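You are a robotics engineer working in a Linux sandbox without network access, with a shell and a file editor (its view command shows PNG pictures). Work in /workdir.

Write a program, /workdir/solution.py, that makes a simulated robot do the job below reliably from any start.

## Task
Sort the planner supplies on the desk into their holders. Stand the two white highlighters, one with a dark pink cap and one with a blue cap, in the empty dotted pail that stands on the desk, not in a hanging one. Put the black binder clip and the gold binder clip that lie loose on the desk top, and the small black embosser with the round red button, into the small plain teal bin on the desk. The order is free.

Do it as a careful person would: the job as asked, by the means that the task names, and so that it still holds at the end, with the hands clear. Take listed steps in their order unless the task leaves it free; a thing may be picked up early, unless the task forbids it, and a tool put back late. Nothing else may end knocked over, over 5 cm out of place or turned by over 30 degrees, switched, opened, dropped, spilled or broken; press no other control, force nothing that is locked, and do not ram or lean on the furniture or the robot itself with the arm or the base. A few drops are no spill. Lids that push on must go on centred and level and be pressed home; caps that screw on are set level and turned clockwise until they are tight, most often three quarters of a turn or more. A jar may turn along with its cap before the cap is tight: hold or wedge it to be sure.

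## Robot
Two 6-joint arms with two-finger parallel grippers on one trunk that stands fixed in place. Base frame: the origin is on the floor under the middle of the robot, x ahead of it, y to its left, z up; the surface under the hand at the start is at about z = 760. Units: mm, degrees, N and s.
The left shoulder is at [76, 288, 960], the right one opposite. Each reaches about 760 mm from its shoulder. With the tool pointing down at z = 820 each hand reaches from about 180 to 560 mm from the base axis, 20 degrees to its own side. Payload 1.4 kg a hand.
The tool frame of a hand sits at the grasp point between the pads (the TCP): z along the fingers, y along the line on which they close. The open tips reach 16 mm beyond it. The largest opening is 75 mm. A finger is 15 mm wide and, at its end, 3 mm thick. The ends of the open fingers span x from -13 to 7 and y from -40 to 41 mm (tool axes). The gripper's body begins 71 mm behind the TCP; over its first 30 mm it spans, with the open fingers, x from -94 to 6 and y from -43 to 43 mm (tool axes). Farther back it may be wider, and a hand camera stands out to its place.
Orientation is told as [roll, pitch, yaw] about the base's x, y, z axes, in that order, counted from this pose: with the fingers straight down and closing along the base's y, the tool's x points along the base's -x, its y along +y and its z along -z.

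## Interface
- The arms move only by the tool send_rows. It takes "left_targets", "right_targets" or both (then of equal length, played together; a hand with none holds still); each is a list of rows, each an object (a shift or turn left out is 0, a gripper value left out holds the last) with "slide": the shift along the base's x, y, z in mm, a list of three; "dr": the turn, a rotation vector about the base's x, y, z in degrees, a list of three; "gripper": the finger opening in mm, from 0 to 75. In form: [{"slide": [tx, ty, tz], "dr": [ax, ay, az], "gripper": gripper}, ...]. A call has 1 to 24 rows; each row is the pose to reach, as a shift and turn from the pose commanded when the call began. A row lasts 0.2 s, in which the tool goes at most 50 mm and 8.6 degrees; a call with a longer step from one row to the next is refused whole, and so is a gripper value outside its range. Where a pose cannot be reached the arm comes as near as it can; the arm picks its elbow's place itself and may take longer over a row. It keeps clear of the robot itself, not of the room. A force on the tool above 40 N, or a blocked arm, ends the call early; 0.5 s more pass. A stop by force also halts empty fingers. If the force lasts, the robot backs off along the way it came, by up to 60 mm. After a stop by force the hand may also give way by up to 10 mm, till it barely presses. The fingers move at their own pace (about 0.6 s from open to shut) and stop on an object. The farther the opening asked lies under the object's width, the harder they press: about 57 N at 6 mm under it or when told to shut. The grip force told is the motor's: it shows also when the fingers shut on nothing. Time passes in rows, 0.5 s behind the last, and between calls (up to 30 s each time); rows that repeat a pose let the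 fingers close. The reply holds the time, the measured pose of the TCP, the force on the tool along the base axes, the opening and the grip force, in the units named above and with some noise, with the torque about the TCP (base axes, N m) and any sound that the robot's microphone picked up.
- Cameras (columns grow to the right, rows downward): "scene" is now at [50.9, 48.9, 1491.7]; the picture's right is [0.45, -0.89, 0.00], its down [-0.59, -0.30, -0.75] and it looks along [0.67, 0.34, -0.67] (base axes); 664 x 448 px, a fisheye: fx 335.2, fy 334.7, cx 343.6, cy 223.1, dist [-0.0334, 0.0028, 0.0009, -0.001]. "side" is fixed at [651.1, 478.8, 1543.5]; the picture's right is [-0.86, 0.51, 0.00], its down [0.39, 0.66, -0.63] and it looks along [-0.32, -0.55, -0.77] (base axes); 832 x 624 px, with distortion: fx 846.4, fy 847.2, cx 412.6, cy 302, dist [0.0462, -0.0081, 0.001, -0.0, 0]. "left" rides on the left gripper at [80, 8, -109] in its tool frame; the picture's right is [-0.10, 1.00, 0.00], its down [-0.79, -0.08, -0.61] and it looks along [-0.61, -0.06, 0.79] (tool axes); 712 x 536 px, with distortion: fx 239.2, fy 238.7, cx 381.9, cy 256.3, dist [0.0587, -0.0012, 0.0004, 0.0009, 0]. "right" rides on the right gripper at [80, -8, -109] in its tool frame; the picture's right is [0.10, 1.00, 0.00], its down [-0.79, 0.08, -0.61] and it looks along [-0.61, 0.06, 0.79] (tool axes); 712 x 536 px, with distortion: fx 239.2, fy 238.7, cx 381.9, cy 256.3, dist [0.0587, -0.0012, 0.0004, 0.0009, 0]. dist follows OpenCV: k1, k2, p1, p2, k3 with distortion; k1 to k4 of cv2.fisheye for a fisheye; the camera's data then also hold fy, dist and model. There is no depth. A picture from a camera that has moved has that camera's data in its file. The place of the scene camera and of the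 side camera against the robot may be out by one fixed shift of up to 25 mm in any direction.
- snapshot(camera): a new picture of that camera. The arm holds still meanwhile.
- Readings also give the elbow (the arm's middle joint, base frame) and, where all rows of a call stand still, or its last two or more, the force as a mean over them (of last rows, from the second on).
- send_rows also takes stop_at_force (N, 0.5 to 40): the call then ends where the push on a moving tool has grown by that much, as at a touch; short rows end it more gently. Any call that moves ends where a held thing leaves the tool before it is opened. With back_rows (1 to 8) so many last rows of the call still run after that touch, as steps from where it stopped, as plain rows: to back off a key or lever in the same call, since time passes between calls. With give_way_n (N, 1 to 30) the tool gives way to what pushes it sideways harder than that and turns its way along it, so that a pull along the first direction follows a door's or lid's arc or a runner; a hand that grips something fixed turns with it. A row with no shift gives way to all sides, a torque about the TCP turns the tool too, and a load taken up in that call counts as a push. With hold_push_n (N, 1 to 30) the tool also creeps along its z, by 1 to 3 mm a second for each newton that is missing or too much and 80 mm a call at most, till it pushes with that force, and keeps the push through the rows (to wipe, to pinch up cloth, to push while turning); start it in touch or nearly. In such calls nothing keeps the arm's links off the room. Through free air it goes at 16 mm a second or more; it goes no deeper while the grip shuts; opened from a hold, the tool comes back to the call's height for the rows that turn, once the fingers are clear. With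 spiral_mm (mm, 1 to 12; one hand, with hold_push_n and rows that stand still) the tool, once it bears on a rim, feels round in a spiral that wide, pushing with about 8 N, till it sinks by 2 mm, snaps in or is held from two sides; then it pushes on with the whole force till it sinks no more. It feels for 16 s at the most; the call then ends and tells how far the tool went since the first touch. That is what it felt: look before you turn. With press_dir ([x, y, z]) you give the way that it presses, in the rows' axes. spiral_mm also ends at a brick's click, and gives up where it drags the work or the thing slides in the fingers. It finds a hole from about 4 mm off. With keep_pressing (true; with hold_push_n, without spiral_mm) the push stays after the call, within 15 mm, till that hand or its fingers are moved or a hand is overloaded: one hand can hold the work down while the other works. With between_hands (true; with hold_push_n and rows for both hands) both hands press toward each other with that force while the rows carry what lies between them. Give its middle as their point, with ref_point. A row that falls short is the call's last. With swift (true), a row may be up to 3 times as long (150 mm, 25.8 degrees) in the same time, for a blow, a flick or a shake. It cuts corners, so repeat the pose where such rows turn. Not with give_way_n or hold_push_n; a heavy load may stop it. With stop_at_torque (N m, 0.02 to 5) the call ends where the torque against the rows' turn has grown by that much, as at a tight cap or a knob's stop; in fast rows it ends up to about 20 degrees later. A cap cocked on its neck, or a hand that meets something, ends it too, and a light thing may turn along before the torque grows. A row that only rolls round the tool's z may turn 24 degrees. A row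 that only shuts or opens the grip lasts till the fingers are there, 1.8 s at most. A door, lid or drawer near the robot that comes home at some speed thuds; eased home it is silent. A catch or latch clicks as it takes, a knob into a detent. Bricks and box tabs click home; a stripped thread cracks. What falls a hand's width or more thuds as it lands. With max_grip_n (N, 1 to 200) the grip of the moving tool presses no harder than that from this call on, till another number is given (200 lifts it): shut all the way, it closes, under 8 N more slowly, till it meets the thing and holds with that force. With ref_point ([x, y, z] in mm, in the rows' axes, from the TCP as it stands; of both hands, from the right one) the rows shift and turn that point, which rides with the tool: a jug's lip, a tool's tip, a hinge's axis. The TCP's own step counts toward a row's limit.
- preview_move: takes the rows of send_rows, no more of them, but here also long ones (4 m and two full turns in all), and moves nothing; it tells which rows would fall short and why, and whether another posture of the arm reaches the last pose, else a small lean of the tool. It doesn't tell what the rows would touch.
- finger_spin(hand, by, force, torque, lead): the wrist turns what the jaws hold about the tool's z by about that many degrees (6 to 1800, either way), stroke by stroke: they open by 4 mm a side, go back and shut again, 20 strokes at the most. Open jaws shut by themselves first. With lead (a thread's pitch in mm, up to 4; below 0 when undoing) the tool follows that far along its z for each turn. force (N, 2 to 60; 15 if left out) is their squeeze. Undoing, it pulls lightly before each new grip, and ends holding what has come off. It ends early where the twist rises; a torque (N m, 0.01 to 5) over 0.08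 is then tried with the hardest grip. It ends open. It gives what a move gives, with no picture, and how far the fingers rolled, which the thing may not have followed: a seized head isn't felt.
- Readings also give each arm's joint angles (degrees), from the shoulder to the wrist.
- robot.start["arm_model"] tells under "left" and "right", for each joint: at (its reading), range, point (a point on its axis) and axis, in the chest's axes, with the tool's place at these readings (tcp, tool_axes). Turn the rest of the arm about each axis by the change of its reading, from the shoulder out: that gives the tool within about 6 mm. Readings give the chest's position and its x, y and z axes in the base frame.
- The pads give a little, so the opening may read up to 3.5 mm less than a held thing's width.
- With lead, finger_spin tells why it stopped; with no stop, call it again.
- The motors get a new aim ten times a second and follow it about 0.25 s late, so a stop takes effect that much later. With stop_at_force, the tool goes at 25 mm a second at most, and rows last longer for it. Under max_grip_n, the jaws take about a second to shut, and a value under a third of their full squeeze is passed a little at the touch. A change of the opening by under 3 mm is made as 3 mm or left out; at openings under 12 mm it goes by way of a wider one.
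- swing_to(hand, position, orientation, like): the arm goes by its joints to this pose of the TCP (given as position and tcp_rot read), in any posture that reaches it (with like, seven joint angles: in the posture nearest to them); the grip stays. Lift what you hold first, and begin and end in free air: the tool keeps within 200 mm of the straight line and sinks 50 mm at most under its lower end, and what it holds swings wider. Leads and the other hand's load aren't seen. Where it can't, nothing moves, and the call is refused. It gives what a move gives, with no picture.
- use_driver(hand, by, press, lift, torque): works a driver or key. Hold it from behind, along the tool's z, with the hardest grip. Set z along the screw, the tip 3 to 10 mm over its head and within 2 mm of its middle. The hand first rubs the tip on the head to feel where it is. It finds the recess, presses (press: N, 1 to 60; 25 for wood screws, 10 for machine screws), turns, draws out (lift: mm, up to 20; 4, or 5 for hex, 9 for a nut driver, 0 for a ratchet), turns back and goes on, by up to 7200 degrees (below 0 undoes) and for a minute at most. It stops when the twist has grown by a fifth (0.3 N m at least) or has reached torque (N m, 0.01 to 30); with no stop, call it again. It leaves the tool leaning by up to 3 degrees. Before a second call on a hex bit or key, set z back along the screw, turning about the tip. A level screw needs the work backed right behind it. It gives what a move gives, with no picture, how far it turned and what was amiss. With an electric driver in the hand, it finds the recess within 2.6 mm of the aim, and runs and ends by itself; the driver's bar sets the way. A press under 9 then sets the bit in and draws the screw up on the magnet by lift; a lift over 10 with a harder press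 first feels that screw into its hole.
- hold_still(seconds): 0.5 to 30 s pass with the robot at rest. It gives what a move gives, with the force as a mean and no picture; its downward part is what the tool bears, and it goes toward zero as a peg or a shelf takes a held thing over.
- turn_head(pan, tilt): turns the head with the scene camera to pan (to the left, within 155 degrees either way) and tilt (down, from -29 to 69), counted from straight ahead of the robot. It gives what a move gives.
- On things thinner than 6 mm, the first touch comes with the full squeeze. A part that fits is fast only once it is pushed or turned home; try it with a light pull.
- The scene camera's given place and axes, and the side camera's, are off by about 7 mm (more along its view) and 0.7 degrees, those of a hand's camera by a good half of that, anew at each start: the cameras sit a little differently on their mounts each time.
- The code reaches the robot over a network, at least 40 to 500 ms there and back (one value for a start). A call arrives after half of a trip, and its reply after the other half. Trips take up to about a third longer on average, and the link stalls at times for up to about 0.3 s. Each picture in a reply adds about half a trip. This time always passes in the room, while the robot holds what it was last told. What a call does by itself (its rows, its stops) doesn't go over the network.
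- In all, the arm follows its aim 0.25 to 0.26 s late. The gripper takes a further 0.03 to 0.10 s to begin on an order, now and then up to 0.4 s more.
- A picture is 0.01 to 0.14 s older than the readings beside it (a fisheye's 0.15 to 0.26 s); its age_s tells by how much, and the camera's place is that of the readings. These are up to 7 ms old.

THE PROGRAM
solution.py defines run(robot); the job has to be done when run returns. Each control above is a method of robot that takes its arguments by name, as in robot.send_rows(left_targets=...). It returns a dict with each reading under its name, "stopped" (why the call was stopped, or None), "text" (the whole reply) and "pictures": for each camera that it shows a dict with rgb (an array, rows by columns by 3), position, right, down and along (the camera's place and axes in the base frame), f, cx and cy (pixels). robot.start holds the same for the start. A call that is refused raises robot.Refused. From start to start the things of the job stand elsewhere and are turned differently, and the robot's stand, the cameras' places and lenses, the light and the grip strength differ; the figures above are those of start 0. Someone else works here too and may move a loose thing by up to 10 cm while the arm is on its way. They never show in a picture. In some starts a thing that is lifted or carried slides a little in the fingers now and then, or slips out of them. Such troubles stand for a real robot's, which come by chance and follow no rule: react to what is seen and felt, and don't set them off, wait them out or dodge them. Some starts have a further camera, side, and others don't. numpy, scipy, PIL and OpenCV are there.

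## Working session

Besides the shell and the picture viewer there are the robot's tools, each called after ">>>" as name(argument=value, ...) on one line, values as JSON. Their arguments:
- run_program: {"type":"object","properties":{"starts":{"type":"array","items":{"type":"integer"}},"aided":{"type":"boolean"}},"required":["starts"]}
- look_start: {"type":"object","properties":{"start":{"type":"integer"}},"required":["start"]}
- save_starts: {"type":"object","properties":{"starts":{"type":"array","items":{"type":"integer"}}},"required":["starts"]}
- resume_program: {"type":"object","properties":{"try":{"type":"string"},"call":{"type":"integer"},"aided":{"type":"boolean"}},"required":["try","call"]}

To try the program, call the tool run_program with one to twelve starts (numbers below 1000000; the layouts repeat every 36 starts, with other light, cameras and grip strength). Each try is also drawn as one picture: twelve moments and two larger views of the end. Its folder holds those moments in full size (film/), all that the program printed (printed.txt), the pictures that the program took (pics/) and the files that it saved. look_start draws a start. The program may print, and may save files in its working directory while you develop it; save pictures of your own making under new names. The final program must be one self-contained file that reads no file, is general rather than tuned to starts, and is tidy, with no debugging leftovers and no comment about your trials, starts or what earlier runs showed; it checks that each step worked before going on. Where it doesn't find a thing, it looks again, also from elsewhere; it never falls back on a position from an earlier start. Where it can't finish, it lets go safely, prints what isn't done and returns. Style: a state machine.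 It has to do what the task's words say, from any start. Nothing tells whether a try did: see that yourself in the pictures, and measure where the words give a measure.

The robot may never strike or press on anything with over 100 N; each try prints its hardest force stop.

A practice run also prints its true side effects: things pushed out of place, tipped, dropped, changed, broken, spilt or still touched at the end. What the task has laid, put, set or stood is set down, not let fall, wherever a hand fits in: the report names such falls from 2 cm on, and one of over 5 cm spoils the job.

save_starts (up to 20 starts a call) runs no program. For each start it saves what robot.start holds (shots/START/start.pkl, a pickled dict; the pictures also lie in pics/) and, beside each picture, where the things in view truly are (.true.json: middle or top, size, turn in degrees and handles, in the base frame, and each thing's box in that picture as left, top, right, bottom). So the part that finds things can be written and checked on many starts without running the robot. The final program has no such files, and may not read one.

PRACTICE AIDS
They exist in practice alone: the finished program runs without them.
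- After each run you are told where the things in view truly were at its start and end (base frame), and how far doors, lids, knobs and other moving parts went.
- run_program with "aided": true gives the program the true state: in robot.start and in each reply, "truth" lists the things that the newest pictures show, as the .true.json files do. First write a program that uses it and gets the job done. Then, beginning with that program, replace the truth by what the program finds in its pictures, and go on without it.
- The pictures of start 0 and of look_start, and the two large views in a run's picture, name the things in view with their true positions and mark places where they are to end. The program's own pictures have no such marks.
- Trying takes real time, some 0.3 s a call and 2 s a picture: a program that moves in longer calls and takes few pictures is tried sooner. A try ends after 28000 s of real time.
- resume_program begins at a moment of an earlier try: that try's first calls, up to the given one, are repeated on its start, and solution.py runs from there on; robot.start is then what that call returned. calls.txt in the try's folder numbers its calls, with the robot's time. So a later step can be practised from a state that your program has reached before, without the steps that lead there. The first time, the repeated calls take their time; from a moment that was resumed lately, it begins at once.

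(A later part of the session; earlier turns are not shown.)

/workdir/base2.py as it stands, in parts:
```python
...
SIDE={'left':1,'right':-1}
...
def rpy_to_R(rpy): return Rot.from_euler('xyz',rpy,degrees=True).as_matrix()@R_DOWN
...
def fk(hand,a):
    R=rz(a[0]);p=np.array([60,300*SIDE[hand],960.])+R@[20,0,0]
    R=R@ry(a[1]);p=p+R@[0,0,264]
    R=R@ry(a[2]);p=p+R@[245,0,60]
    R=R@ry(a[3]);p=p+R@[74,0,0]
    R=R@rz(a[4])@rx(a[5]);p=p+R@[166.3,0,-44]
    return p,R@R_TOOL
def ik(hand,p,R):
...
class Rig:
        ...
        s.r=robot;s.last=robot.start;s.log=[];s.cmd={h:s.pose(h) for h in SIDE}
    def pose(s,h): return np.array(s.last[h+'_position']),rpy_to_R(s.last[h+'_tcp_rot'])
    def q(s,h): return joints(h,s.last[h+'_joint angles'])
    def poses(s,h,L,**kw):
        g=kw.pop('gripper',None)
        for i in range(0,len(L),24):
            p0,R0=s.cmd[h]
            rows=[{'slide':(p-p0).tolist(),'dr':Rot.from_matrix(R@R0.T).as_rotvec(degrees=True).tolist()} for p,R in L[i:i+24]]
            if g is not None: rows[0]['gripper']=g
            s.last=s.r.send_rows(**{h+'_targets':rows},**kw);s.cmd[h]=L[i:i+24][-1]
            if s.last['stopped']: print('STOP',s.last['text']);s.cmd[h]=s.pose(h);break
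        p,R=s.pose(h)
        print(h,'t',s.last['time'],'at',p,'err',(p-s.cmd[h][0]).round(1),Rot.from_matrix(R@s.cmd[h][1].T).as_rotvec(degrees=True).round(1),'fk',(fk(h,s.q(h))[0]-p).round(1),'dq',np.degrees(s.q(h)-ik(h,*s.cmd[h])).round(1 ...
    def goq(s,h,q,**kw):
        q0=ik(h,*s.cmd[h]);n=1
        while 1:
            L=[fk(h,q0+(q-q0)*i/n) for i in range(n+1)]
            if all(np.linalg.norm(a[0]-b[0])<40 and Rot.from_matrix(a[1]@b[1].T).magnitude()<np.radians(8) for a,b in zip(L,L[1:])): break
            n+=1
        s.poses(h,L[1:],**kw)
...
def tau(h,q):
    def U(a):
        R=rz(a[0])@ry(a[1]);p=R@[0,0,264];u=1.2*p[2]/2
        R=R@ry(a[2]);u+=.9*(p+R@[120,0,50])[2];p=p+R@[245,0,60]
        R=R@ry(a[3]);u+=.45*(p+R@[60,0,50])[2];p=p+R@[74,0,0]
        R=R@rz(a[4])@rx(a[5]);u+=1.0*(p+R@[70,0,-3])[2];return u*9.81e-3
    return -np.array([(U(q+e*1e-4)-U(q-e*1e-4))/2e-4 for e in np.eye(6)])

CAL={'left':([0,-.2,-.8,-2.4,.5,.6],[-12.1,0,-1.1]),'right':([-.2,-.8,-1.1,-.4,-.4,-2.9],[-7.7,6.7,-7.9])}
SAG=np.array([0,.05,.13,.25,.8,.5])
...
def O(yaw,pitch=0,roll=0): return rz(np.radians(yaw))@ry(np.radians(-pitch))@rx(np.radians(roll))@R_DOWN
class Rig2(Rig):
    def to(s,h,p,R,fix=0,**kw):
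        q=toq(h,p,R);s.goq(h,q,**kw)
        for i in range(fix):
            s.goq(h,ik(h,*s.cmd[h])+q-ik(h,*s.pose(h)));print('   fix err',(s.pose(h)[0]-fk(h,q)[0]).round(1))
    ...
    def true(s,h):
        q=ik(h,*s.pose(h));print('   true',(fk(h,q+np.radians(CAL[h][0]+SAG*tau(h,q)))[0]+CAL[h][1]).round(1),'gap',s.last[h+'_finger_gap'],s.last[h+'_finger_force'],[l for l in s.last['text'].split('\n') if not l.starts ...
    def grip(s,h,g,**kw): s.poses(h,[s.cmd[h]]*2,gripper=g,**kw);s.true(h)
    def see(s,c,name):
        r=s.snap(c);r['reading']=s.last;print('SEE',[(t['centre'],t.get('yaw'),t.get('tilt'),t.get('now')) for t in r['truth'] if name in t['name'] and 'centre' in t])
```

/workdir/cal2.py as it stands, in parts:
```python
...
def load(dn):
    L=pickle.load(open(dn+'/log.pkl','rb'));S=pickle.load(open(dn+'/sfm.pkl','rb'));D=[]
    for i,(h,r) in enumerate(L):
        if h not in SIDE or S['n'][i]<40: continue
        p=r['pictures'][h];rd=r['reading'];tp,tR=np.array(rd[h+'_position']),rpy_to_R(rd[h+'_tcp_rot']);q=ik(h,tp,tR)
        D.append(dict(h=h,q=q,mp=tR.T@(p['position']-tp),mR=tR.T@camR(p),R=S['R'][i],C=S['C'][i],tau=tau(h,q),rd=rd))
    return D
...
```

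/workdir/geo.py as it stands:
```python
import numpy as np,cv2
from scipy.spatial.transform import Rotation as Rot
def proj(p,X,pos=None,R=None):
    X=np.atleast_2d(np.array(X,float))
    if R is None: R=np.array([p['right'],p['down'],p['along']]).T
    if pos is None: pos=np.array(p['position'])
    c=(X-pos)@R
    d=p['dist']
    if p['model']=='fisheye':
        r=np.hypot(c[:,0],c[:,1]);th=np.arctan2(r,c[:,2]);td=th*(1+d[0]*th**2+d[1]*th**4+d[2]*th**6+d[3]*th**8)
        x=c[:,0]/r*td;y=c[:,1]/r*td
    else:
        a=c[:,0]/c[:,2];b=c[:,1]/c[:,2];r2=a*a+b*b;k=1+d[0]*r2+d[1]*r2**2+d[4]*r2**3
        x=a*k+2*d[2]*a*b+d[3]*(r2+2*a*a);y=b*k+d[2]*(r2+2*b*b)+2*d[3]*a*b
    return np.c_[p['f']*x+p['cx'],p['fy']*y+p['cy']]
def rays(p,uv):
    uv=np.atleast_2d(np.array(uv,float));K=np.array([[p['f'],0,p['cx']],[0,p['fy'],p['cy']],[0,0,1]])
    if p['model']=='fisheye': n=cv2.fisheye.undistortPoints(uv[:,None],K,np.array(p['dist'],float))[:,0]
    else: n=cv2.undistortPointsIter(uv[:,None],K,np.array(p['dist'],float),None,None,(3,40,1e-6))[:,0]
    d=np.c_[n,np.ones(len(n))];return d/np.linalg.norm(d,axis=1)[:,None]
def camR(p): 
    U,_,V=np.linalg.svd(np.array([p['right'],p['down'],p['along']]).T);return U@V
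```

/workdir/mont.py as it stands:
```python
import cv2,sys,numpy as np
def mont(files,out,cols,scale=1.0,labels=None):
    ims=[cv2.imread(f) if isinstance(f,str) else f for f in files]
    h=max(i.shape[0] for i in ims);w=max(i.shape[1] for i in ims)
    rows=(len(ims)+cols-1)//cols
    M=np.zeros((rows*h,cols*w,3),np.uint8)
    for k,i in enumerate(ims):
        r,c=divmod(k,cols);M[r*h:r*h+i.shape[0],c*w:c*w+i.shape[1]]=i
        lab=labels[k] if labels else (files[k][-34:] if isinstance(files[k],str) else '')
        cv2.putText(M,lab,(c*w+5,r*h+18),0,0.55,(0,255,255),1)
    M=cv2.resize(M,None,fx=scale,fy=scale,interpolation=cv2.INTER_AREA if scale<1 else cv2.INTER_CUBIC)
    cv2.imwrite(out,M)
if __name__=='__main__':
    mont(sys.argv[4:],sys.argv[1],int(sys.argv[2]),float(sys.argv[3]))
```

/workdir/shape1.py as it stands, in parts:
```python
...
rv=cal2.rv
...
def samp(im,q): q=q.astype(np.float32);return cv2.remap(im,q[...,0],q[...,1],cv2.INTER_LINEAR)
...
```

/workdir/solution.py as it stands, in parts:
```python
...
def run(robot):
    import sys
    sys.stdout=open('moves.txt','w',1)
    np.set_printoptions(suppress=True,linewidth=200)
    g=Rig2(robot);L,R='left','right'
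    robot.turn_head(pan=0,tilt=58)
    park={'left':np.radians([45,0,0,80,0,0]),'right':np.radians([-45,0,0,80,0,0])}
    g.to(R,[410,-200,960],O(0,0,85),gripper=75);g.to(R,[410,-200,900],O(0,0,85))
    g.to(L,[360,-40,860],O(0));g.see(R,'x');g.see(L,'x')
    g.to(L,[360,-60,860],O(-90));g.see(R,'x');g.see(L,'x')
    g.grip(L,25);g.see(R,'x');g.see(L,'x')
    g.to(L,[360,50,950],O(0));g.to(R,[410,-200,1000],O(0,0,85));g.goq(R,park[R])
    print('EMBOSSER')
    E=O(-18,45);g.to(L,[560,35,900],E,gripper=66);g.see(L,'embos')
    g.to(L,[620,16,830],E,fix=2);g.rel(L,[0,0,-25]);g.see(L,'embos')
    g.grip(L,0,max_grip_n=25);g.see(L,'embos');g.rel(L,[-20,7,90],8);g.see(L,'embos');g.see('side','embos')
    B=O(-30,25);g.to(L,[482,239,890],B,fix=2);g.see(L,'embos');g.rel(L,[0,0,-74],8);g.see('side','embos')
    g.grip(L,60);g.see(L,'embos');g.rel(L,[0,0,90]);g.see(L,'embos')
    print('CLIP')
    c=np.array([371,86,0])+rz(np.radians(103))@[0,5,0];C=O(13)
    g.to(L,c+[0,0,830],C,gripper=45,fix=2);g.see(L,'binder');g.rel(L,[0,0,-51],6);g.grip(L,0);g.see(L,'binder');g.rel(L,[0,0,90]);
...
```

View /workdir/v/a.png

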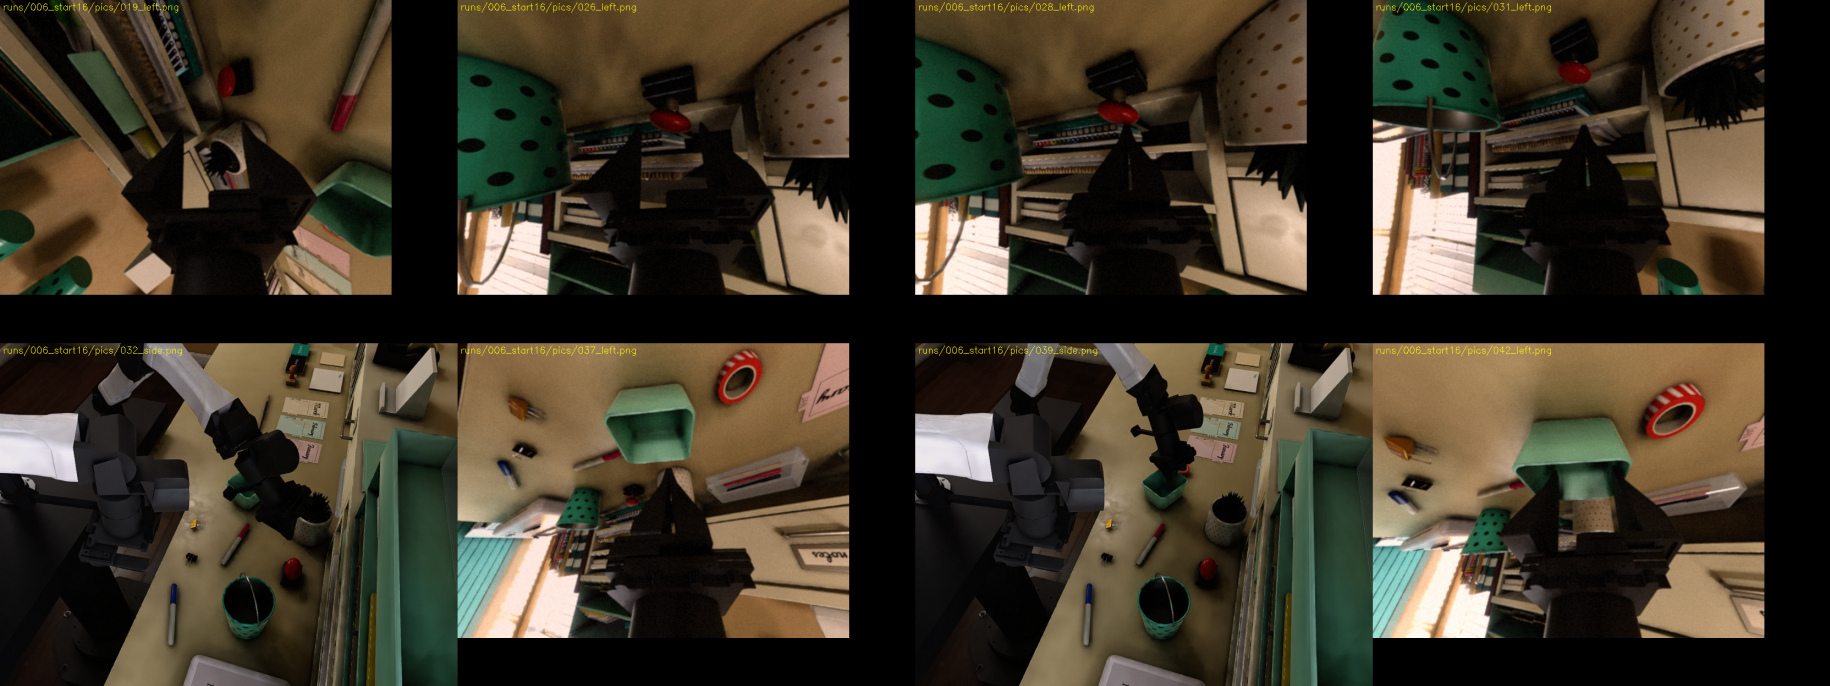

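```bash
cd /workdir && grep '^q\|^left\|^right' runs/006_start16/moves.txt | sed 's/ fk \[[^]]*\]//; s/  */ /g' | cut -c1-150 | sed -n '1,34p'; python3 -c "
import pickle
L=pickle.load(open('runs/006_start16/log.pkl','rb'))
seen=set()
for c,r in L:
    for l in r['reading']['text'].split('\n'):
        if not l.startswith(('left_','right_','chest','head','time')) and 'allow' not in l and l not in seen: seen.add(l);print(r['reading']['time'],l[:400])
print([k for k in L[2][1]['reading'] if not k.startswith(('left_','right_'))])
"
```

```text
right t 2.7 at [ 297.6 -144.9 1000. ] err [-119.6 59.5 30.3] [-77.7 0.8 16.3] dq [ 34.4 -38.6 12.7 -31.7 -69. 78.9] F [-2.1, -0.2, -0.2] []
right t 3.8 at [ 297.8 -145.6 942.2] err [-118.6 58.7 32.4] [-77.7 0.7 16.3] dq [ 34.3 -44.8 23.4 -36.4 -69. 78.8] F [0.2, 1.2, 1.8] []
left t 5.9 at [362.6 -25.3 876. ] err [-1.3 9.4 11. ] [-0. 0.1 -0. ] dq [ 0.7 -2.7 2.5 0.2 0. 0.8] F [-5.4, 6.2, -0.7] []
left t 7.3 at [362.5 -25.4 876. ] err [-2. 27.7 11. ] [ 2.7 -1.7 89.9] dq [ 9.3 -11.8 19.8 -8.1 -0.1 -80.6] F [-4.2, 5.1, -1.1] []
left t 9.3 at [363.7 -26.5 875.7] err [-0.8 26.6 10.7] [ 2.6 -1.8 89.9] dq [ 9.3 -11.3 19. -7.8 -0. -80.6] F [-4.7, 5.8, -0.6] []
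left t 13.0 at [363.9 74.9 957.3] err [ 1.2 20.6 3.1] [ 2.8 -1.5 86.1] dq [ 4.6 -17.8 25.8 -8.3 0.2 -81.6] F [4.7, -2.9, 0.2] []
right t 14.1 at [ 299.9 -146.1 997.5] err [-117.8 58.4 -12.1] [-77.8 1.1 16.5] dq [ 34.1 -34.6 15.7 -38.4 -69. 78.5] F [-4.5, -1.4, -2.9] []
right t 14.9 at [ 295.6 -150.2 995.2] err [ 49.4 336. -44.5] [13.9 18.4 51.4] dq [69. 18. -6.8 7.5 9.8 16.7] F [1.2, 0.9, -1.2] []
left t 17.0 at [562.8 57.4 908.7] err [-2.4 20.6 9.3] [-57.1 19.2 63. ] dq [ 7.3 -9. 20. -11.8 -5.6 -81.9] F [-6.9, 2.8, 1.1] []
left t 18.6 at [621.4 39.5 838.3] err [-4.3 22.1 7.6] [-56.5 19.2 63.4] dq [ 6.4 -10.7 25.7 -15.1 -4.6 -82.3] F [-9.5, 2.7, 1.7] []
left t 21.4 at [647.7 18.9 874.2] err [-9.1 34.6 -6. ] [-63.3 22.5 71.4] dq [ 8.5 2.5 -11. 9.2 -6.4 -91.8] F [-2.4, 0.5, 1.1] []
left t 22.5 at [620. 16.6 837.8] err [-3.5 30.8 -6.5] [-66. 22.3 68.7] dq [ 8.2 -1.3 -4.2 4.7 -6.4 -92. ] F [7.9, -4.7, -2.0] []
left t 24.2 at [617.8 17.5 818.8] err [-5.7 31.7 -0.5] [-65.6 22.5 69. ] dq [ 8.2 -2.8 -3. 5.5 -6.4 -91.9] F [-6.0, 3.5, 1.2] []
left t 27.9 at [626.4 15.5 827.5] err [ 2.9 29.7 8.2] [-67.1 21. 67.5] dq [ 8.2 -2.7 -3.9 4.1 -5.9 -91.3] F [-4.1, 1.5, 0.9] []
left t 30.5 at [598.4 25.6 894.1] err [ -5.1 32.8 -15.2] [-64.3 22.4 69.1] dq [ 8.5 0.3 -5.7 5.8 -6.3 -91. ] F [0.1, 1.4, -2.8] []
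left t 34.3 at [481.4 268.4 884.8] err [-3. 30.4 -5.7] [-32.4 21.3 88.7] dq [ 13.2 -1.8 8.8 -4.3 -4.8 -84.1] F [1.4, 0.1, -1.3] []
left t 37.6 at [537.7 187.8 936.3] err [-5. 31.9 -1.5] [-34. 22.4 88.9] dq [ 8.1 10.4 -20.4 11.1 -3.6 -90.2] F [-11.4, 3.1, -3.5] []
left t 38.9 at [476. 243.5 880. ] err [-2.8 30.4 -5.3] [-31.6 20.5 89.9] dq [ 8.4 9.8 -17.2 9.4 -2.9 -89.5] F [4.9, -1.1, 1.0] []
left t 41.5 at [477.1 244.3 813. ] err [-1.7 31.2 1.7] [-32.4 19.9 89.7] dq [ 8.6 6.3 -16.1 10.8 -2.9 -89.4] F [-3.8, -0.6, 2.1] []
left t 43.3 at [477.3 244.4 813.1] err [-1.5 31.3 1.8] [-32.6 20. 89.4] dq [ 8.7 6.3 -16. 10.7 -3.2 -89.1] F [-0.9, 0.0, 2.0] []
left t 45.3 at [473.3 243.6 890.5] err [ -5.5 30.5 -10.8] [-31.2 20.9 89.8] dq [ 8.5 10.3 -16.4 8.4 -3.2 -89.1] F [-1.0, 0.4, -2.2] []
left t 49.9 at [370.8 137.2 834.6] err [ 2.2 48.9 0.7] [-0.1 -0.9 83.4] dq [ 9.1 -17.1 26.6 -12. -1.2 -74.3] F [-1.2, 1.7, -0.8] []
left t 52.8 at [407. 102.6 823.6] err [ 1.2 48.7 4.3] [ 3.7 -1.8 83.9] dq [ 13.7 -7.9 13.7 -5.8 -2.1 -70.2] F [-6.6, 3.5, 1.0] []
left t 53.9 at [370.2 91.5 833.5] err [ 1.6 48.9 -0.5] [ 0.8 -0.5 83.3] dq [ 14.5 -7.2 12.8 -5. -2.7 -68.8] F [5.4, -1.8, -1.2] []
left t 56.1 at [371.6 89.5 790. ] err [ 3. 46.9 7. ] [-0.2 -0.8 83.5] dq [ 14.3 -7.9 12.7 -5.2 -2.7 -69.1] F [0.7, -0.3, 1.4] []
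left t 58.2 at [370.1 90.2 788.2] err [ 1.5 47.6 5.2] [ 0. -1. 83.4] dq [ 14.2 -7.8 13. -5.5 -2.4 -69.1] F [-0.6, 1.3, 1.0] []
left t 60.1 at [368. 92.6 867.5] err [-0.6 50. -5.5] [ 1.5 -0.4 83.3] dq [ 14.4 -7.6 14.2 -5.5 -2.5 -68.9] F [-2.6, 0.6, -2.3] []
left t 63.4 at [434.7 202. 872.2] err [-29.5 -1.6 -1.5] [ 0.5 -1.4 48.5] dq [ -0.9 -16. 25.5 -11.6 -0.5 -49.4] F [4.4, -1.1, -0.4] []
left t 65.5 at [460.4 234.3 864.8] err [-28. -1.2 1.9] [ 0.9 -0.7 49.2] dq [ 3.7 -16.8 29.3 -14. -2. -45.5] F [0.0, -0.4, -0.6] []
left t 66.4 at [455.9 201.7 867.3] err [-30.9 0.4 -4.7] [ 0.3 -1.2 48.8] dq [ 3.4 -17.7 32.4 -15.7 -2.3 -45.3] F [-3.9, 1.1, -2.4] []
left t 69.0 at [456.2 198.7 800. ] err [-30.6 -2.6 4. ] [-0.3 -1.3 48.6] dq [ 3.2 -15.3 27.6 -13.6 -2.7 -45.3] F [4.7, -0.4, -0.5] []
left t 70.5 at [457.5 199.8 798.7] err [-29.3 -1.5 2.7] [-0.2 -1.7 48.6] dq [ 3.3 -15.3 27.8 -14.2 -2.4 -45.3] F [1.6, -0.3, 0.3] []
left t 72.5 at [455.6 200.7 879.2] err [-31.2 -0.6 -6.8] [ 0.3 -1. 48.6] dq [ 3.3 -18.4 34.2 -16.6 -2.4 -45.2] F [0.0, -0.8, -2.1] []
left t 74.9 at [ 278.5 154.2 1013.9] err [-23.5 1.2 0.8] [-0.8 -0.3 48.6] dq [ 3.8 -12.9 14.3 -3.4 -1.9 -44.8] F [4.8, -0.5, 2.3] []
5.9 left hand out of reach, approached as far as the arm can: row 7 (row 7: the arm would meet the other arm; short by 10.0 mm and 0.0 degrees)
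7.3 left hand out of reach, approached as far as the arm can: row 1 (row 1: the arm would meet the other arm; short by 2.0 mm and 8.0 degrees)
['stopped', 'text', 'time', 'left hand out of reach, approached as far as the arm can', "left joints allow a turn about the tool's z of", 'chest position', 'chest axes', 'head pan, tilt', 'truth', 'pictures']
```

```bash
cd /workdir
for f in base.py base2.py solution.py; do sed -i "s/if s.last\['stopped'\]: print('STOP',s.last\['text'\])/if s.last['stopped'] or 'out of reach' in s.last['text']: print('STOP',s.last['stopped'],[v for k,v in s.last.items() if 'reach' in k])/; s/'chest','head','time'))\]/'chest','head','time')) and 'allow' not in l]/" $f; done
python3 - <<'E'
s=open('/workdir/solution.py').read()
a=s.index("    g.to(R,[410,-200,960]");b=s.index("    print('EMBOSSER')")
s=s[:a]+"""    for h in park: g.goq(h,park[h])
    g.to(R,[410,-210,960],O(0,0,70),gripper=75);g.to(R,[410,-210,880],O(0,0,70))
    g.to(L,[360,20,860],O(0));g.see(R,'x');g.see(L,'x')
    g.to(L,[360,20,860],O(-90));g.see(R,'x');g.see(L,'x')
    g.grip(L,25);g.see(R,'x');g.see(L,'x')
    g.to(L,[360,50,950],O(0));g.to(R,[410,-210,1000],O(0,0,70));g.goq(R,park[R])
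"""+s[b:]
open('/workdir/solution.py','w').write(s)
E
```

```text
(no output)
```

>>> run_program(starts=[16], aided=true)

```text
start 16: the program ran to its end; ended at 113 s after 88 calls; force stops 0; side effects: pail was pushed out of place; picture: runs/007_start16/film.png
truly, at the start (base frame, mm): highlighter middle [481.0, 58.0, 766.0], turned -103.0 degrees; third dotted pail top [553.0, -124.0, 764.0], turned 123.0 degrees; highlighter middle [397.0, -150.0, 766.0], turned -72.0 degrees; flower embosser middle [623.0, 19.0, 770.0], turned -95.0 degrees; mini bin middle [473.0, 223.0, 790.0], turned 60.0 degrees; binder clip middle [389.0, -15.0, 768.0], turned -8.0 degrees; binder clip middle [371.0, 86.0, 768.0], turned 103.0 degrees; dotted pail middle [553.0, -124.0, 845.0], turned 123.0 degrees; washi tape roll middle [500.0, 330.0, 767.0], turned -90.0 degrees; artificial succulent middle [645.0, 147.0, 827.0], turned -90.0 degrees; embosser button middle [622.0, 16.0, 801.0], slid to -0.0 (shut 0.0, open 7.0)
truly, at the end (base frame, mm): highlighter middle [481.0, 58.0, 766.0], turned -103.0 degrees; third dotted pail top [598.0, -161.0, 764.0], turned 120.0 degrees; highlighter middle [612.0, -173.0, 827.0], turned 170.0 degrees; flower embosser middle [468.0, 241.0, 774.0], turned -123.0 degrees; mini bin middle [481.0, 249.0, 790.0], turned 57.0 degrees; binder clip middle [389.0, -15.0, 768.0], turned -8.0 degrees; binder clip middle [452.0, 192.0, 768.0], turned 127.0 degrees; paint brush middle [435.0, 610.0, 764.0], turned -87.0 degrees; felt pen middle [539.0, -494.0, 821.0], turned -93.0 degrees; foil press power button middle [522.0, -677.0, 818.0], slid to -0.0 (shut 0.0, open 2.0); washi tape roll middle [500.0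, 330.0, 767.0], turned -90.0 degrees; foil press middle [568.0, -499.0, 792.0], turned -90.0 degrees; embosser button middle [466.0, 239.0, 805.0], slid to -0.0 (shut 0.0, open 7.0); foil press reverse button middle [522.0, -727.0, 818.0], slid to -0.0 (shut 0.0, open 2.0); chipboard divider middle [565.0, 446.0, 761.0], turned -92.0 degrees; chipboard divider middle [565.0, 556.0, 761.0], turned -90.0 degrees
truly, parts that move: embosser button slides from 0 (shut) to 7 (open) mm: -0 at the start, -0 to 1.6 on the way, -0 at the end; hutch drawer slides from 0 (shut) to 164 (open) mm: 0 at the start, 0 to 0 on the way, 0 at the end; foil press power button slides from 0 (shut) to 2 (open) mm: -0 at the start, -0 to -0 on the way, -0 at the end; foil press reverse button slides from 0 (shut) to 2 (open) mm: -0 at the start, -0 to -0 on the way, -0 at the end
```

```bash
cd /workdir && grep -v '^q\|^left\|^right\|SEE \[\]' runs/007_start16/moves.txt | sed 's/\.0,/,/g' | cut -c1-150; python3 mont.py v/a.png 4 0.55 $(ls runs/007_start16/pics/*.png | sed -n '12p;14p;17p;18p;21p;23p;27p;29p;30p;32p;33p;35p')
```

```text
SEE [([782, -239, 963.0], -89, 0, None), ([787, -241, 942.0], -90, 0, None), ([782, -239, 972.0], -89, 0, None)]
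SEE [([787, -241, 942.0], -90, 0, None)]
SEE [([787, -241, 942.0], -90, 0, None)]
   true [358.6  21.4 856.6] gap 25.2 0.1 []
STOP None ['row 4 (row 4: joint 4 at its end (1 is at the shoulder); short by 31.0 mm and 1.0 degrees)']
EMBOSSER
SEE [([623, 19, 770.0], -95, 0, None), ([622, 16, 801.0], None, None, -0.0)]
   fix err [ 3.5 -2.3  2.3]
   fix err [ 0.1  0.2 -4.6]
   true [621.6  16.  809. ] gap 65.9 0.1 []
SEE [([623, 19, 770.0], -95, 0, None), ([622, 16, 801.0], None, None, -0.0)]
   true [620.3  16.6 805.4] gap 44.8 25.0 []
SEE [([623, 18, 771.0], -95, 0, None), ([622, 15, 801.0], None, None, -0.0)]
   true [598.4  26.7 873.2] gap 44.8 25.0 []
SEE [([600, 31, 837.0], -95, 2, None), ([600, 27, 868.0], None, None, -0.0)]
SEE [([600, 31, 837.0], -95, 2, None), ([600, 27, 868.0], None, None, -0.0)]
   fix err [-0.8 -0.7 -2. ]
   fix err [-1.4  0.5  0. ]
SEE [([472, 247, 857.0], -107, 20, None), ([480, 238, 885.0], None, None, -0.0)]
   true [482.2 239.8 827.6] gap 44.8 24.7 []
SEE [([475, 248, 794.0], -107, 19, None), ([482, 240, 823.0], None, None, -0.0)]
   true [482.2 240.2 827.3] gap 59.9 0.0 []
SEE [([474, 253, 774.0], -105, 0, None), ([472, 249, 805.0], None, None, -0.0)]
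   true [481.7 241.  905.5] gap 59.9 0.1 []
SEE [([474, 253, 774.0], -105, 0, None), ([472, 249, 805.0], None, None, -0.0)]
CLIP
   fix err [-1.3  0.2  0.5]
   fix err [ 1.2 -1.4 -1.1]
SEE [([389, -15, 768.0], -8, 0, None), ([371, 86, 768.0], 103, 0, None)]
   true [370.   81.6 781.5] gap 44.8 0.0 []
   true [370.5  83.1 779.9] gap 24.4 22.5 []
SEE [([389, -15, 768.0], -8, 0, None), ([371, 83, 768.0], 103, 0, None)]
   true [366.3  86.  858.1] gap 24.4 22.6 []
   fix err [ 0.9 -1.   0.5]
   fix err [0.8 0.1 0.7]
SEE [([389, -15, 768.0], -8, 0, None), ([464, 202, 860.0], 150, 1, None)]
   true [461.6 190.  821.4] gap 24.4 22.6 []
SEE [([473, 239, 810.0], 73, 38, None), ([389, -15, 768.0], -8, 0, None), ([462, 185, 813.0], 150, 5, None)]
   true [462.5 192.7 817.5] gap 31.4 0.0 []
SEE [([474, 245, 809.0], 72, 35, None), ([389, -15, 768.0], -8, 0, None), ([452, 192, 768.0], 127, 0, None)]
   true [460.8 202.  874.7] gap 31.4 0.2 []
SEE [([481, 249, 790.0], 57, 0, None), ([389, -15, 768.0], -8, 0, None), ([452, 192, 768.0], 127, 0, None)]
PEN
   fix err [-0.6 -0.9 -1.5]
   fix err [-1.  -0.9 -1.7]
SEE [([481, 58, 766.0], -103, 0, None), ([397, -150, 766.0], -72, 0, None)]
   true [383.4 -96.6 782.9] gap 40.0 0.1 []
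   true [383.7 -96.3 780.2] gap 40.0 0.0 []
   true [383.4 -96.  777.3] gap 40.0 0.0 []
   true [383.7 -96.  773.6] gap 40.0 0.0 []
   true [383.8 -96.7 772.2] gap 40.0 0.2 []
   true [384.2 -96.4 772.3] gap 11.8 51.5 []
SEE [([481, 58, 766.0], -103, 0, None), ([399, -150, 767.0], -72, 0, None)]
   true [ 378.5 -102.   940. ] gap 11.8 51.4 []
SEE [([481, 58, 766.0], -103, 0, None), ([396, -153, 934.0], -72, 1, None)]
   fix err [ 0.3  0.5 -0.3]
   fix err [ 0.3  0.6 -0.4]
SEE [([481, 58, 766.0], -103, 0, None), ([600, -94, 973.0], -147, 75, None), ([785, -141, 941.0], 0, 0, None)]
SEE [([481, 58, 766.0], -103, 0, None), ([600, -94, 973.0], -147, 75, None), ([785, -141, 941.0], 0, 0, None)]
SEE [([481, 58, 766.0], -103, 0, None), ([600, -94, 973.0], -147, 75, None), ([785, -141, 941.0], 0, 0, None)]
   true [ 578.6 -109.4  914.6] gap 11.8 50.7 []
SEE [([481, 58, 766.0], -103, 0, None), ([576, -113, 869.0], -147, 76, None), ([785, -141, 941.0], 0, 0, None)]
SEE [([481, 58, 766.0], -103, 0, None), ([576, -113, 869.0], -147, 76, None), ([785, -141, 941.0], 0, 0, None)]
   true [ 578.2 -109.4  914.1] gap 29.6 0.0 []
SEE [([481, 58, 766.0], -103, 0, None), ([599, -102, 829.0], -145, 58, None), ([785, -141, 941.0], 0, 0, None)]
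   true [ 549.5 -129.5  967.8] gap 29.6 0.0 []
SEE [([481, 58, 766.0], -103, 0, None), ([612, -173, 827.0], 170, 65, None), ([785, -141, 941.0], 0, 0, None)]
SEE [([481, 58, 766.0], -103, 0, None), ([612, -173, 827.0], 170, 65, None)]
```

View /workdir/v/a.png

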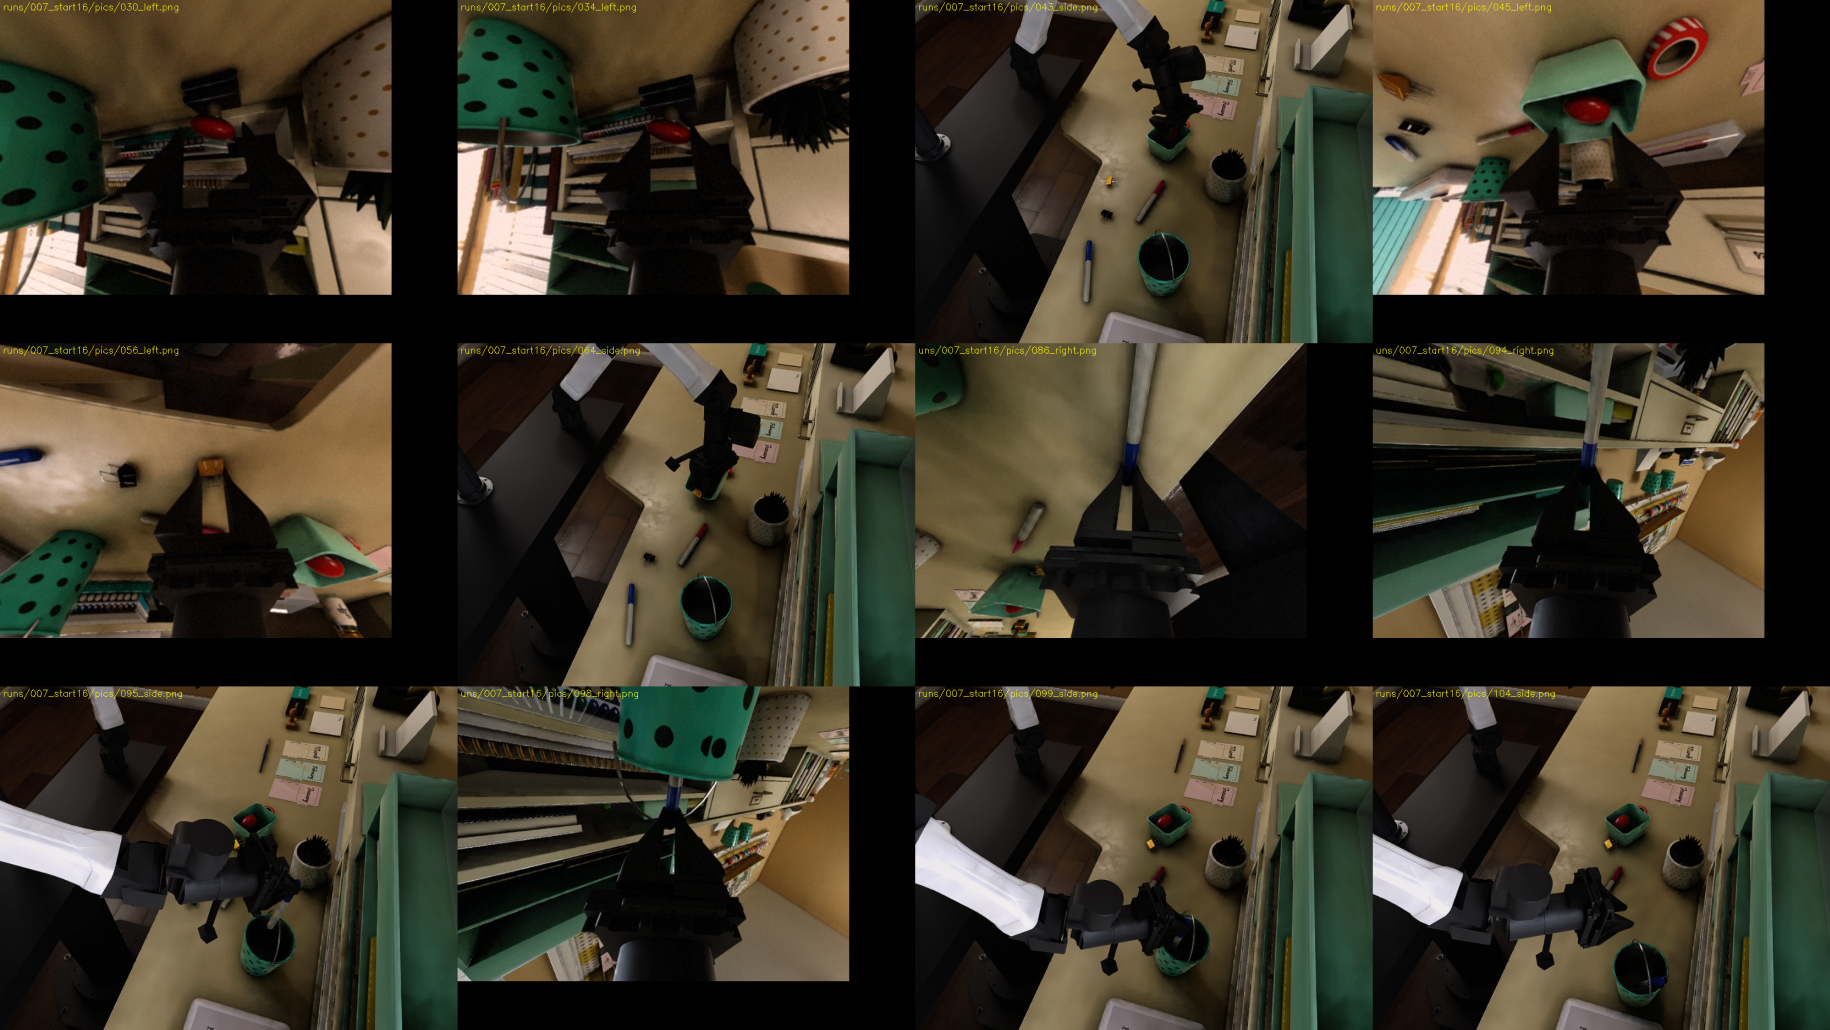

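```bash
cd /workdir
cat > tmp.py <<'E'
from base2 import *
from geo import *
from shape1 import samp,rv
from mont import mont
L=pickle.load(open('runs/007_start16/log.pkl','rb'))
MT={'right':([-7.5,-2,1.1],[.4,-.1,0]),'left':([-.2,-1.9,.7],[.1,-.4,.1])}
def tp(h,rd):
    q=ik(h,rd[h+'_position'],rpy_to_R(rd[h+'_tcp_rot']));p,R=fk(h,q+np.radians(CAL[h][0]+SAG*tau(h,q)));return p+CAL[h][1],R
def campose(h,r):
    rd=r['reading'];p=r['pictures'][h];P,R=tp(h,rd);tR=rpy_to_R(rd[h+'_tcp_rot'])
    return P+R@(tR.T@(p['position']-rd[h+'_position'])+MT[h][0]),R@rv(MT[h][1])@tR.T@camR(p)
out=[]
for i,f,u0 in((0,lambda u,v:np.stack([u,0*u-42,v],-1),-130),(0,lambda u,v:np.stack([u,0*u,v],-1),-160),(2,lambda u,v:np.stack([0*u,u,v],-1),-100),(4,lambda u,v:np.stack([0*u,u,v],-1),-100)):
    k=2.5 if u0!=-160 else 1.8;u,v=np.meshgrid(u0+np.arange(500)/k,30-(500-np.arange(500))/k)
    r=L[i][1];P,R=tp('left',r['reading']);X=f(u,v).reshape(-1,3)@R.T+P;p=r['pictures']['right']
    im=((samp(p['rgb'],proj(p,X,*campose('right',r)).reshape(*u.shape,2))/255)**.45*255).astype(np.uint8)[...,::-1].copy()
    for a in range(-300,200,20):
        x=int((a-u0)*k);y=int(500+(a-30)*k);cv2.putText(im,str(a),(x-8,10),0,.3,(0,0,255));cv2.putText(im,str(a),(0,y+3),0,.3,(0,0,255))
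        for b in range(-300,40,20): cv2.circle(im,(x,int(500+(b-30)*k)),1,(0,255,255),-1)
    out.append(im)
mont(out,'v/a.png',4)
E
python3 tmp.py
```

```text
(no output)
```

View /workdir/v/a.png

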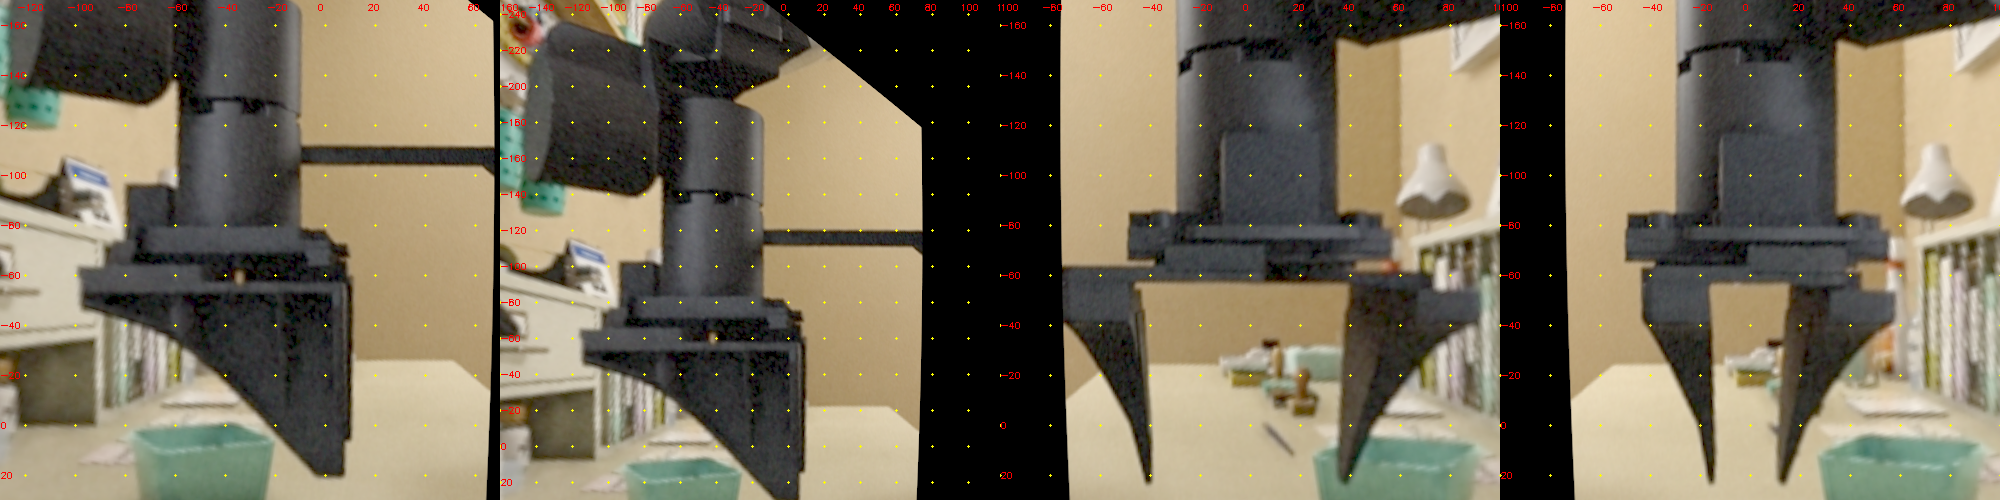

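```bash
cd /workdir && mkdir -p src
cat > src/p1_geometry.py <<'E'
"""Sort the planner supplies: highlighters into the pail, clips and embosser into the bin.

Things are found by fitting the outlines of their known shapes to the pictures. The same
outlines calibrate the arms and cameras while the job goes on. Grips, set-downs and ways are
planned against a model of the desk, and a state machine checks every step.

Lengths are in mm, angles in radians, and poses are 4 x 4 matrices, alone or in batches.
"""

import enum
from collections import namedtuple

import cv2
import numpy as np
from scipy.ndimage import gaussian_filter1d
from scipy.spatial.transform import Rotation

DEG = np.pi / 180
DESK_Z = 760.0
X, Y, Z = np.eye(3)


# ---------------------------------------------------------------------------- poses

def shift(offset):
    offset = np.asarray(offset, float)
    pose = np.tile(np.eye(4), offset.shape[:-1] + (1, 1))
    pose[..., :3, 3] = offset
    return pose


def turn(axis, angle=1.0):
    """The turn about axis by angle; without an angle, axis is a rotation vector."""
    vector = np.asarray(axis, float) * np.asarray(angle, float)[..., None]
    pose = shift(np.zeros(vector.shape))
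    matrices = Rotation.from_rotvec(vector.reshape(-1, 3)).as_matrix()
    pose[..., :3, :3] = matrices.reshape(vector.shape + (3,))
    return pose


def xyz(x, y, z):
    return np.stack(np.broadcast_arrays(x, y, z), -1).astype(float)


def origin(pose):
    return pose[..., :3, 3]


def inverse(pose):
    return np.linalg.inv(pose)


def carry(pose, points):
    """Points given in a pose's own frame, in the frame that the pose is given in."""
    return points @ np.swapaxes(pose[..., :3, :3], -1, -2) + origin(pose)[..., None, :]


def nudged(pose, twist):
    """The pose shifted by twist[:3] and turned about its own origin by twist[3:]."""
    moved = turn(twist[..., 3:]) @ pose
    moved[..., :3, 3] = origin(pose) + twist[..., :3]
    return moved


def twist_between(start, end):
    rotation = end[..., :3, :3] @ np.swapaxes(start[..., :3, :3], -1, -2)
    return np.concatenate([origin(end) - origin(start),
                           Rotation.from_matrix(rotation).as_rotvec()], -1)


def length(vector):
    return np.linalg.norm(vector, axis=-1)


def ramp(value, low, high):
    return np.clip((value - low) / (high - low), 0, 1)


def grid(reach, steps, first=X, second=Y):
    a, b = np.meshgrid(*[np.linspace(-reach, reach, steps)] * 2)
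    return a.reshape(-1, 1) * first + b.reshape(-1, 1) * second


# ---------------------------------------------------------------------------- the robot

class HeadModel:
    """The errors in the told place of the head camera."""

    spread = np.r_[[12.0] * 3, [0.8 * DEG] * 3]

    def __init__(self):
        self.errors = np.zeros(6)

    def frames(self, told, errors):
        """The camera's carrier in the base frame, and the camera on its carrier."""
        carrier = shift(errors[..., :3]) @ told @ turn(errors[..., 3:])
        return carrier, shift(0 * errors[..., :3])


class ArmModel:
    """An arm's kinematics, and the errors of its joints, its foot and its camera mount."""

    spread = np.r_[[1.0 * DEG] * 3, [3.0 * DEG] * 3, [10.0] * 3, [4.0] * 3, [0.3 * DEG] * 3]
    axes = (Z, Y, Y, Y, Z, X)
    links = ((20, 0, 0), (0, 0, 264), (245, 0, 60), (74, 0, 0), (0, 0, 0), (166.3, 0, -44))
    tool_turn = turn(Y, 90 * DEG)
    lowest = np.array([-140, -84, -60, -85, -85, -115]) * DEG
    highest = np.array([140, 114, 81, 85, 85, 115]) * DEG
    sag_per_lever = np.array([0, 0.001, 0.0017, 0.003, 0.008, 0]) * DEG

    def __init__(self, side, mount):
        self.side = side
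        self.foot = np.array([60.0, 300.0 * side, 960.0])
        self.mount = mount
        self.errors = np.zeros(15)

    def chain(self, joints):
        """The frames after each of the six joints, and the tool's, as the motors read them."""
        frames, frame = [], shift(self.foot)
        for index, (axis, link) in enumerate(zip(self.axes, self.links)):
            frames.append(frame @ turn(axis, joints[..., index]))
            frame = frames[-1] @ shift(link)
        return frames + [frame @ self.tool_turn]

    def solve(self, tool):
        """Joints for a read tool pose, elbow up, and by how many mm it is out of reach."""
        flange = tool @ inverse(shift(self.links[5]) @ self.tool_turn)
        wrist = origin(flange) - self.foot
        swing = np.arctan2(wrist[..., 1], wrist[..., 0])
        local = turn(Z, -swing) @ flange
        pitch = np.arctan2(-local[..., 2, 0], local[..., 0, 0])
        yaw = np.arcsin(np.clip(local[..., 1, 0], -1, 1))
        roll = np.arctan2(-local[..., 1, 2], local[..., 1, 1])
        out = length(wrist[..., :2]) - self.links[0][0] - self.links[3][0] * np.cos(pitch)
        up = wrist[..., 2] + self.links[3][0] * np.sin(pitch)
        upper, fore, span = length(self.links[1]), length(self.links[2]), np.hypot(out, up)
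        lift = np.arccos(np.clip((upper**2 + span**2 - fore**2) / (2 * upper * span), -1, 1))
        bend = np.arccos(np.clip((upper**2 + fore**2 - span**2) / (2 * upper * fore), -1, 1))
        shoulder = np.pi / 2 - np.arctan2(up, out) - lift
        elbow = np.pi / 2 + np.arctan2(self.links[2][2], self.links[2][0]) - bend
        joints = np.stack([swing, shoulder, elbow, pitch - shoulder - elbow, yaw, roll], -1)
        return joints, np.maximum(span - upper - fore, 0)

    def sag(self, joints):
        frames = self.chain(joints)
        weight_at = origin(frames[5]) + 70 * frames[5][..., :3, 0]
        levers = [(np.cross(weight_at - origin(frame), -Z) * (frame[..., :3, :3] @ axis)).sum(-1)
                  for frame, axis in zip(frames, self.axes)]
        return np.stack(levers, -1) * self.sag_per_lever

    def true_tool(self, joints, errors=None):
        """Where the tool really is when the motors read these joints."""
        errors = self.errors if errors is None else errors
        bent = joints + self.sag(joints) + errors[..., :6]
        return shift(errors[..., 6:9]) @ self.chain(bent)[-1]

    def joints_for(self, tool):
        """What the motors have to read for the tool to be really at this pose."""
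        bent = self.solve(shift(-self.errors[6:9]) @ tool)[0] - self.errors[:6]
        return bent - self.sag(bent)

    def shortfall(self, tool):
        """How far a true pose lies beyond the arm's range (degrees and mm); below 0 within it."""
        bent, short = self.solve(shift(-self.errors[6:9]) @ tool)
        joints = bent - self.errors[:6]
        return np.maximum(self.lowest - joints, joints - self.highest).max(-1) / DEG + short

    def frames(self, told, errors):
        """The tool in the base frame and the camera on the tool, for a told camera pose."""
        joints = self.solve(told @ inverse(self.mount))[0]
        mount = shift(errors[..., 9:12]) @ self.mount @ turn(errors[..., 12:])
        return self.true_tool(joints, errors), mount


E
cat > tmp.py <<'E'
# fit the visual shape of the finger ends from the start pictures
from shape1 import *
from mont import mont
def finger(s,sg,gap):
    return np.array([[x,sg*(gap/2+y),z] for z,x0,x1,y0,y1 in((16,-3,s[0],s[1],s[2]),(s[9],-20,s[3],s[4],s[5])) for x in(x0,x1) for y in(y0,y1)]),np.array([[x,sg*(gap/2+y),z] for z,x0,x1,y0,y1 in((s[9],-20,s[3],s[4],s[5]),(-30,-45,s[6],s[7],s[8])) for x in(x0,x1) for y in(y0,y1)])
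ims=[]
for h in SIDE:
    A=[];Ms=[]
    for n in range(40):
        s=pickle.load(open(f'shots/{n}/start.pkl','rb'));p=s['pictures'][h];tR=rpy_to_R(s[h+'_tcp_rot'])
        Ms.append((tR.T@(p['position']-s[h+'_position']),tR.T@camR(p)));A.append(p['rgb'])
    print(np.mean([m[0] for m in Ms],0),np.std([m[0] for m in Ms],0))
    for im in (np.mean(A,0),A[6 if h=='left' else 4]):
        im=cv2.resize(((im[190:360,200:580,::-1]/255)**.5*255).astype(np.uint8),None,fx=2.5,fy=2.5,interpolation=cv2.INTER_CUBIC)
        for sg in(-1,1):
            for P in finger([7,0,3,7,0,9,7,0,20,-4],sg,75):
                q=(proj(p,P,*Ms[0])-[200,190]+.5)*2.5;cv2.polylines(im,[cv2.convexHull((q*16).astype(np.int32))],True,(255,0,255),1,cv2.LINE_AA,4)
        ims.append(im)
mont(ims,'v/a.png',2)
E
python3 tmp.py
```

```text
[  80.1     7.72 -108.93] [0.57 0.53 0.37]
[  80.03   -7.62 -110.03] [1.09 0.99 0.33]
```

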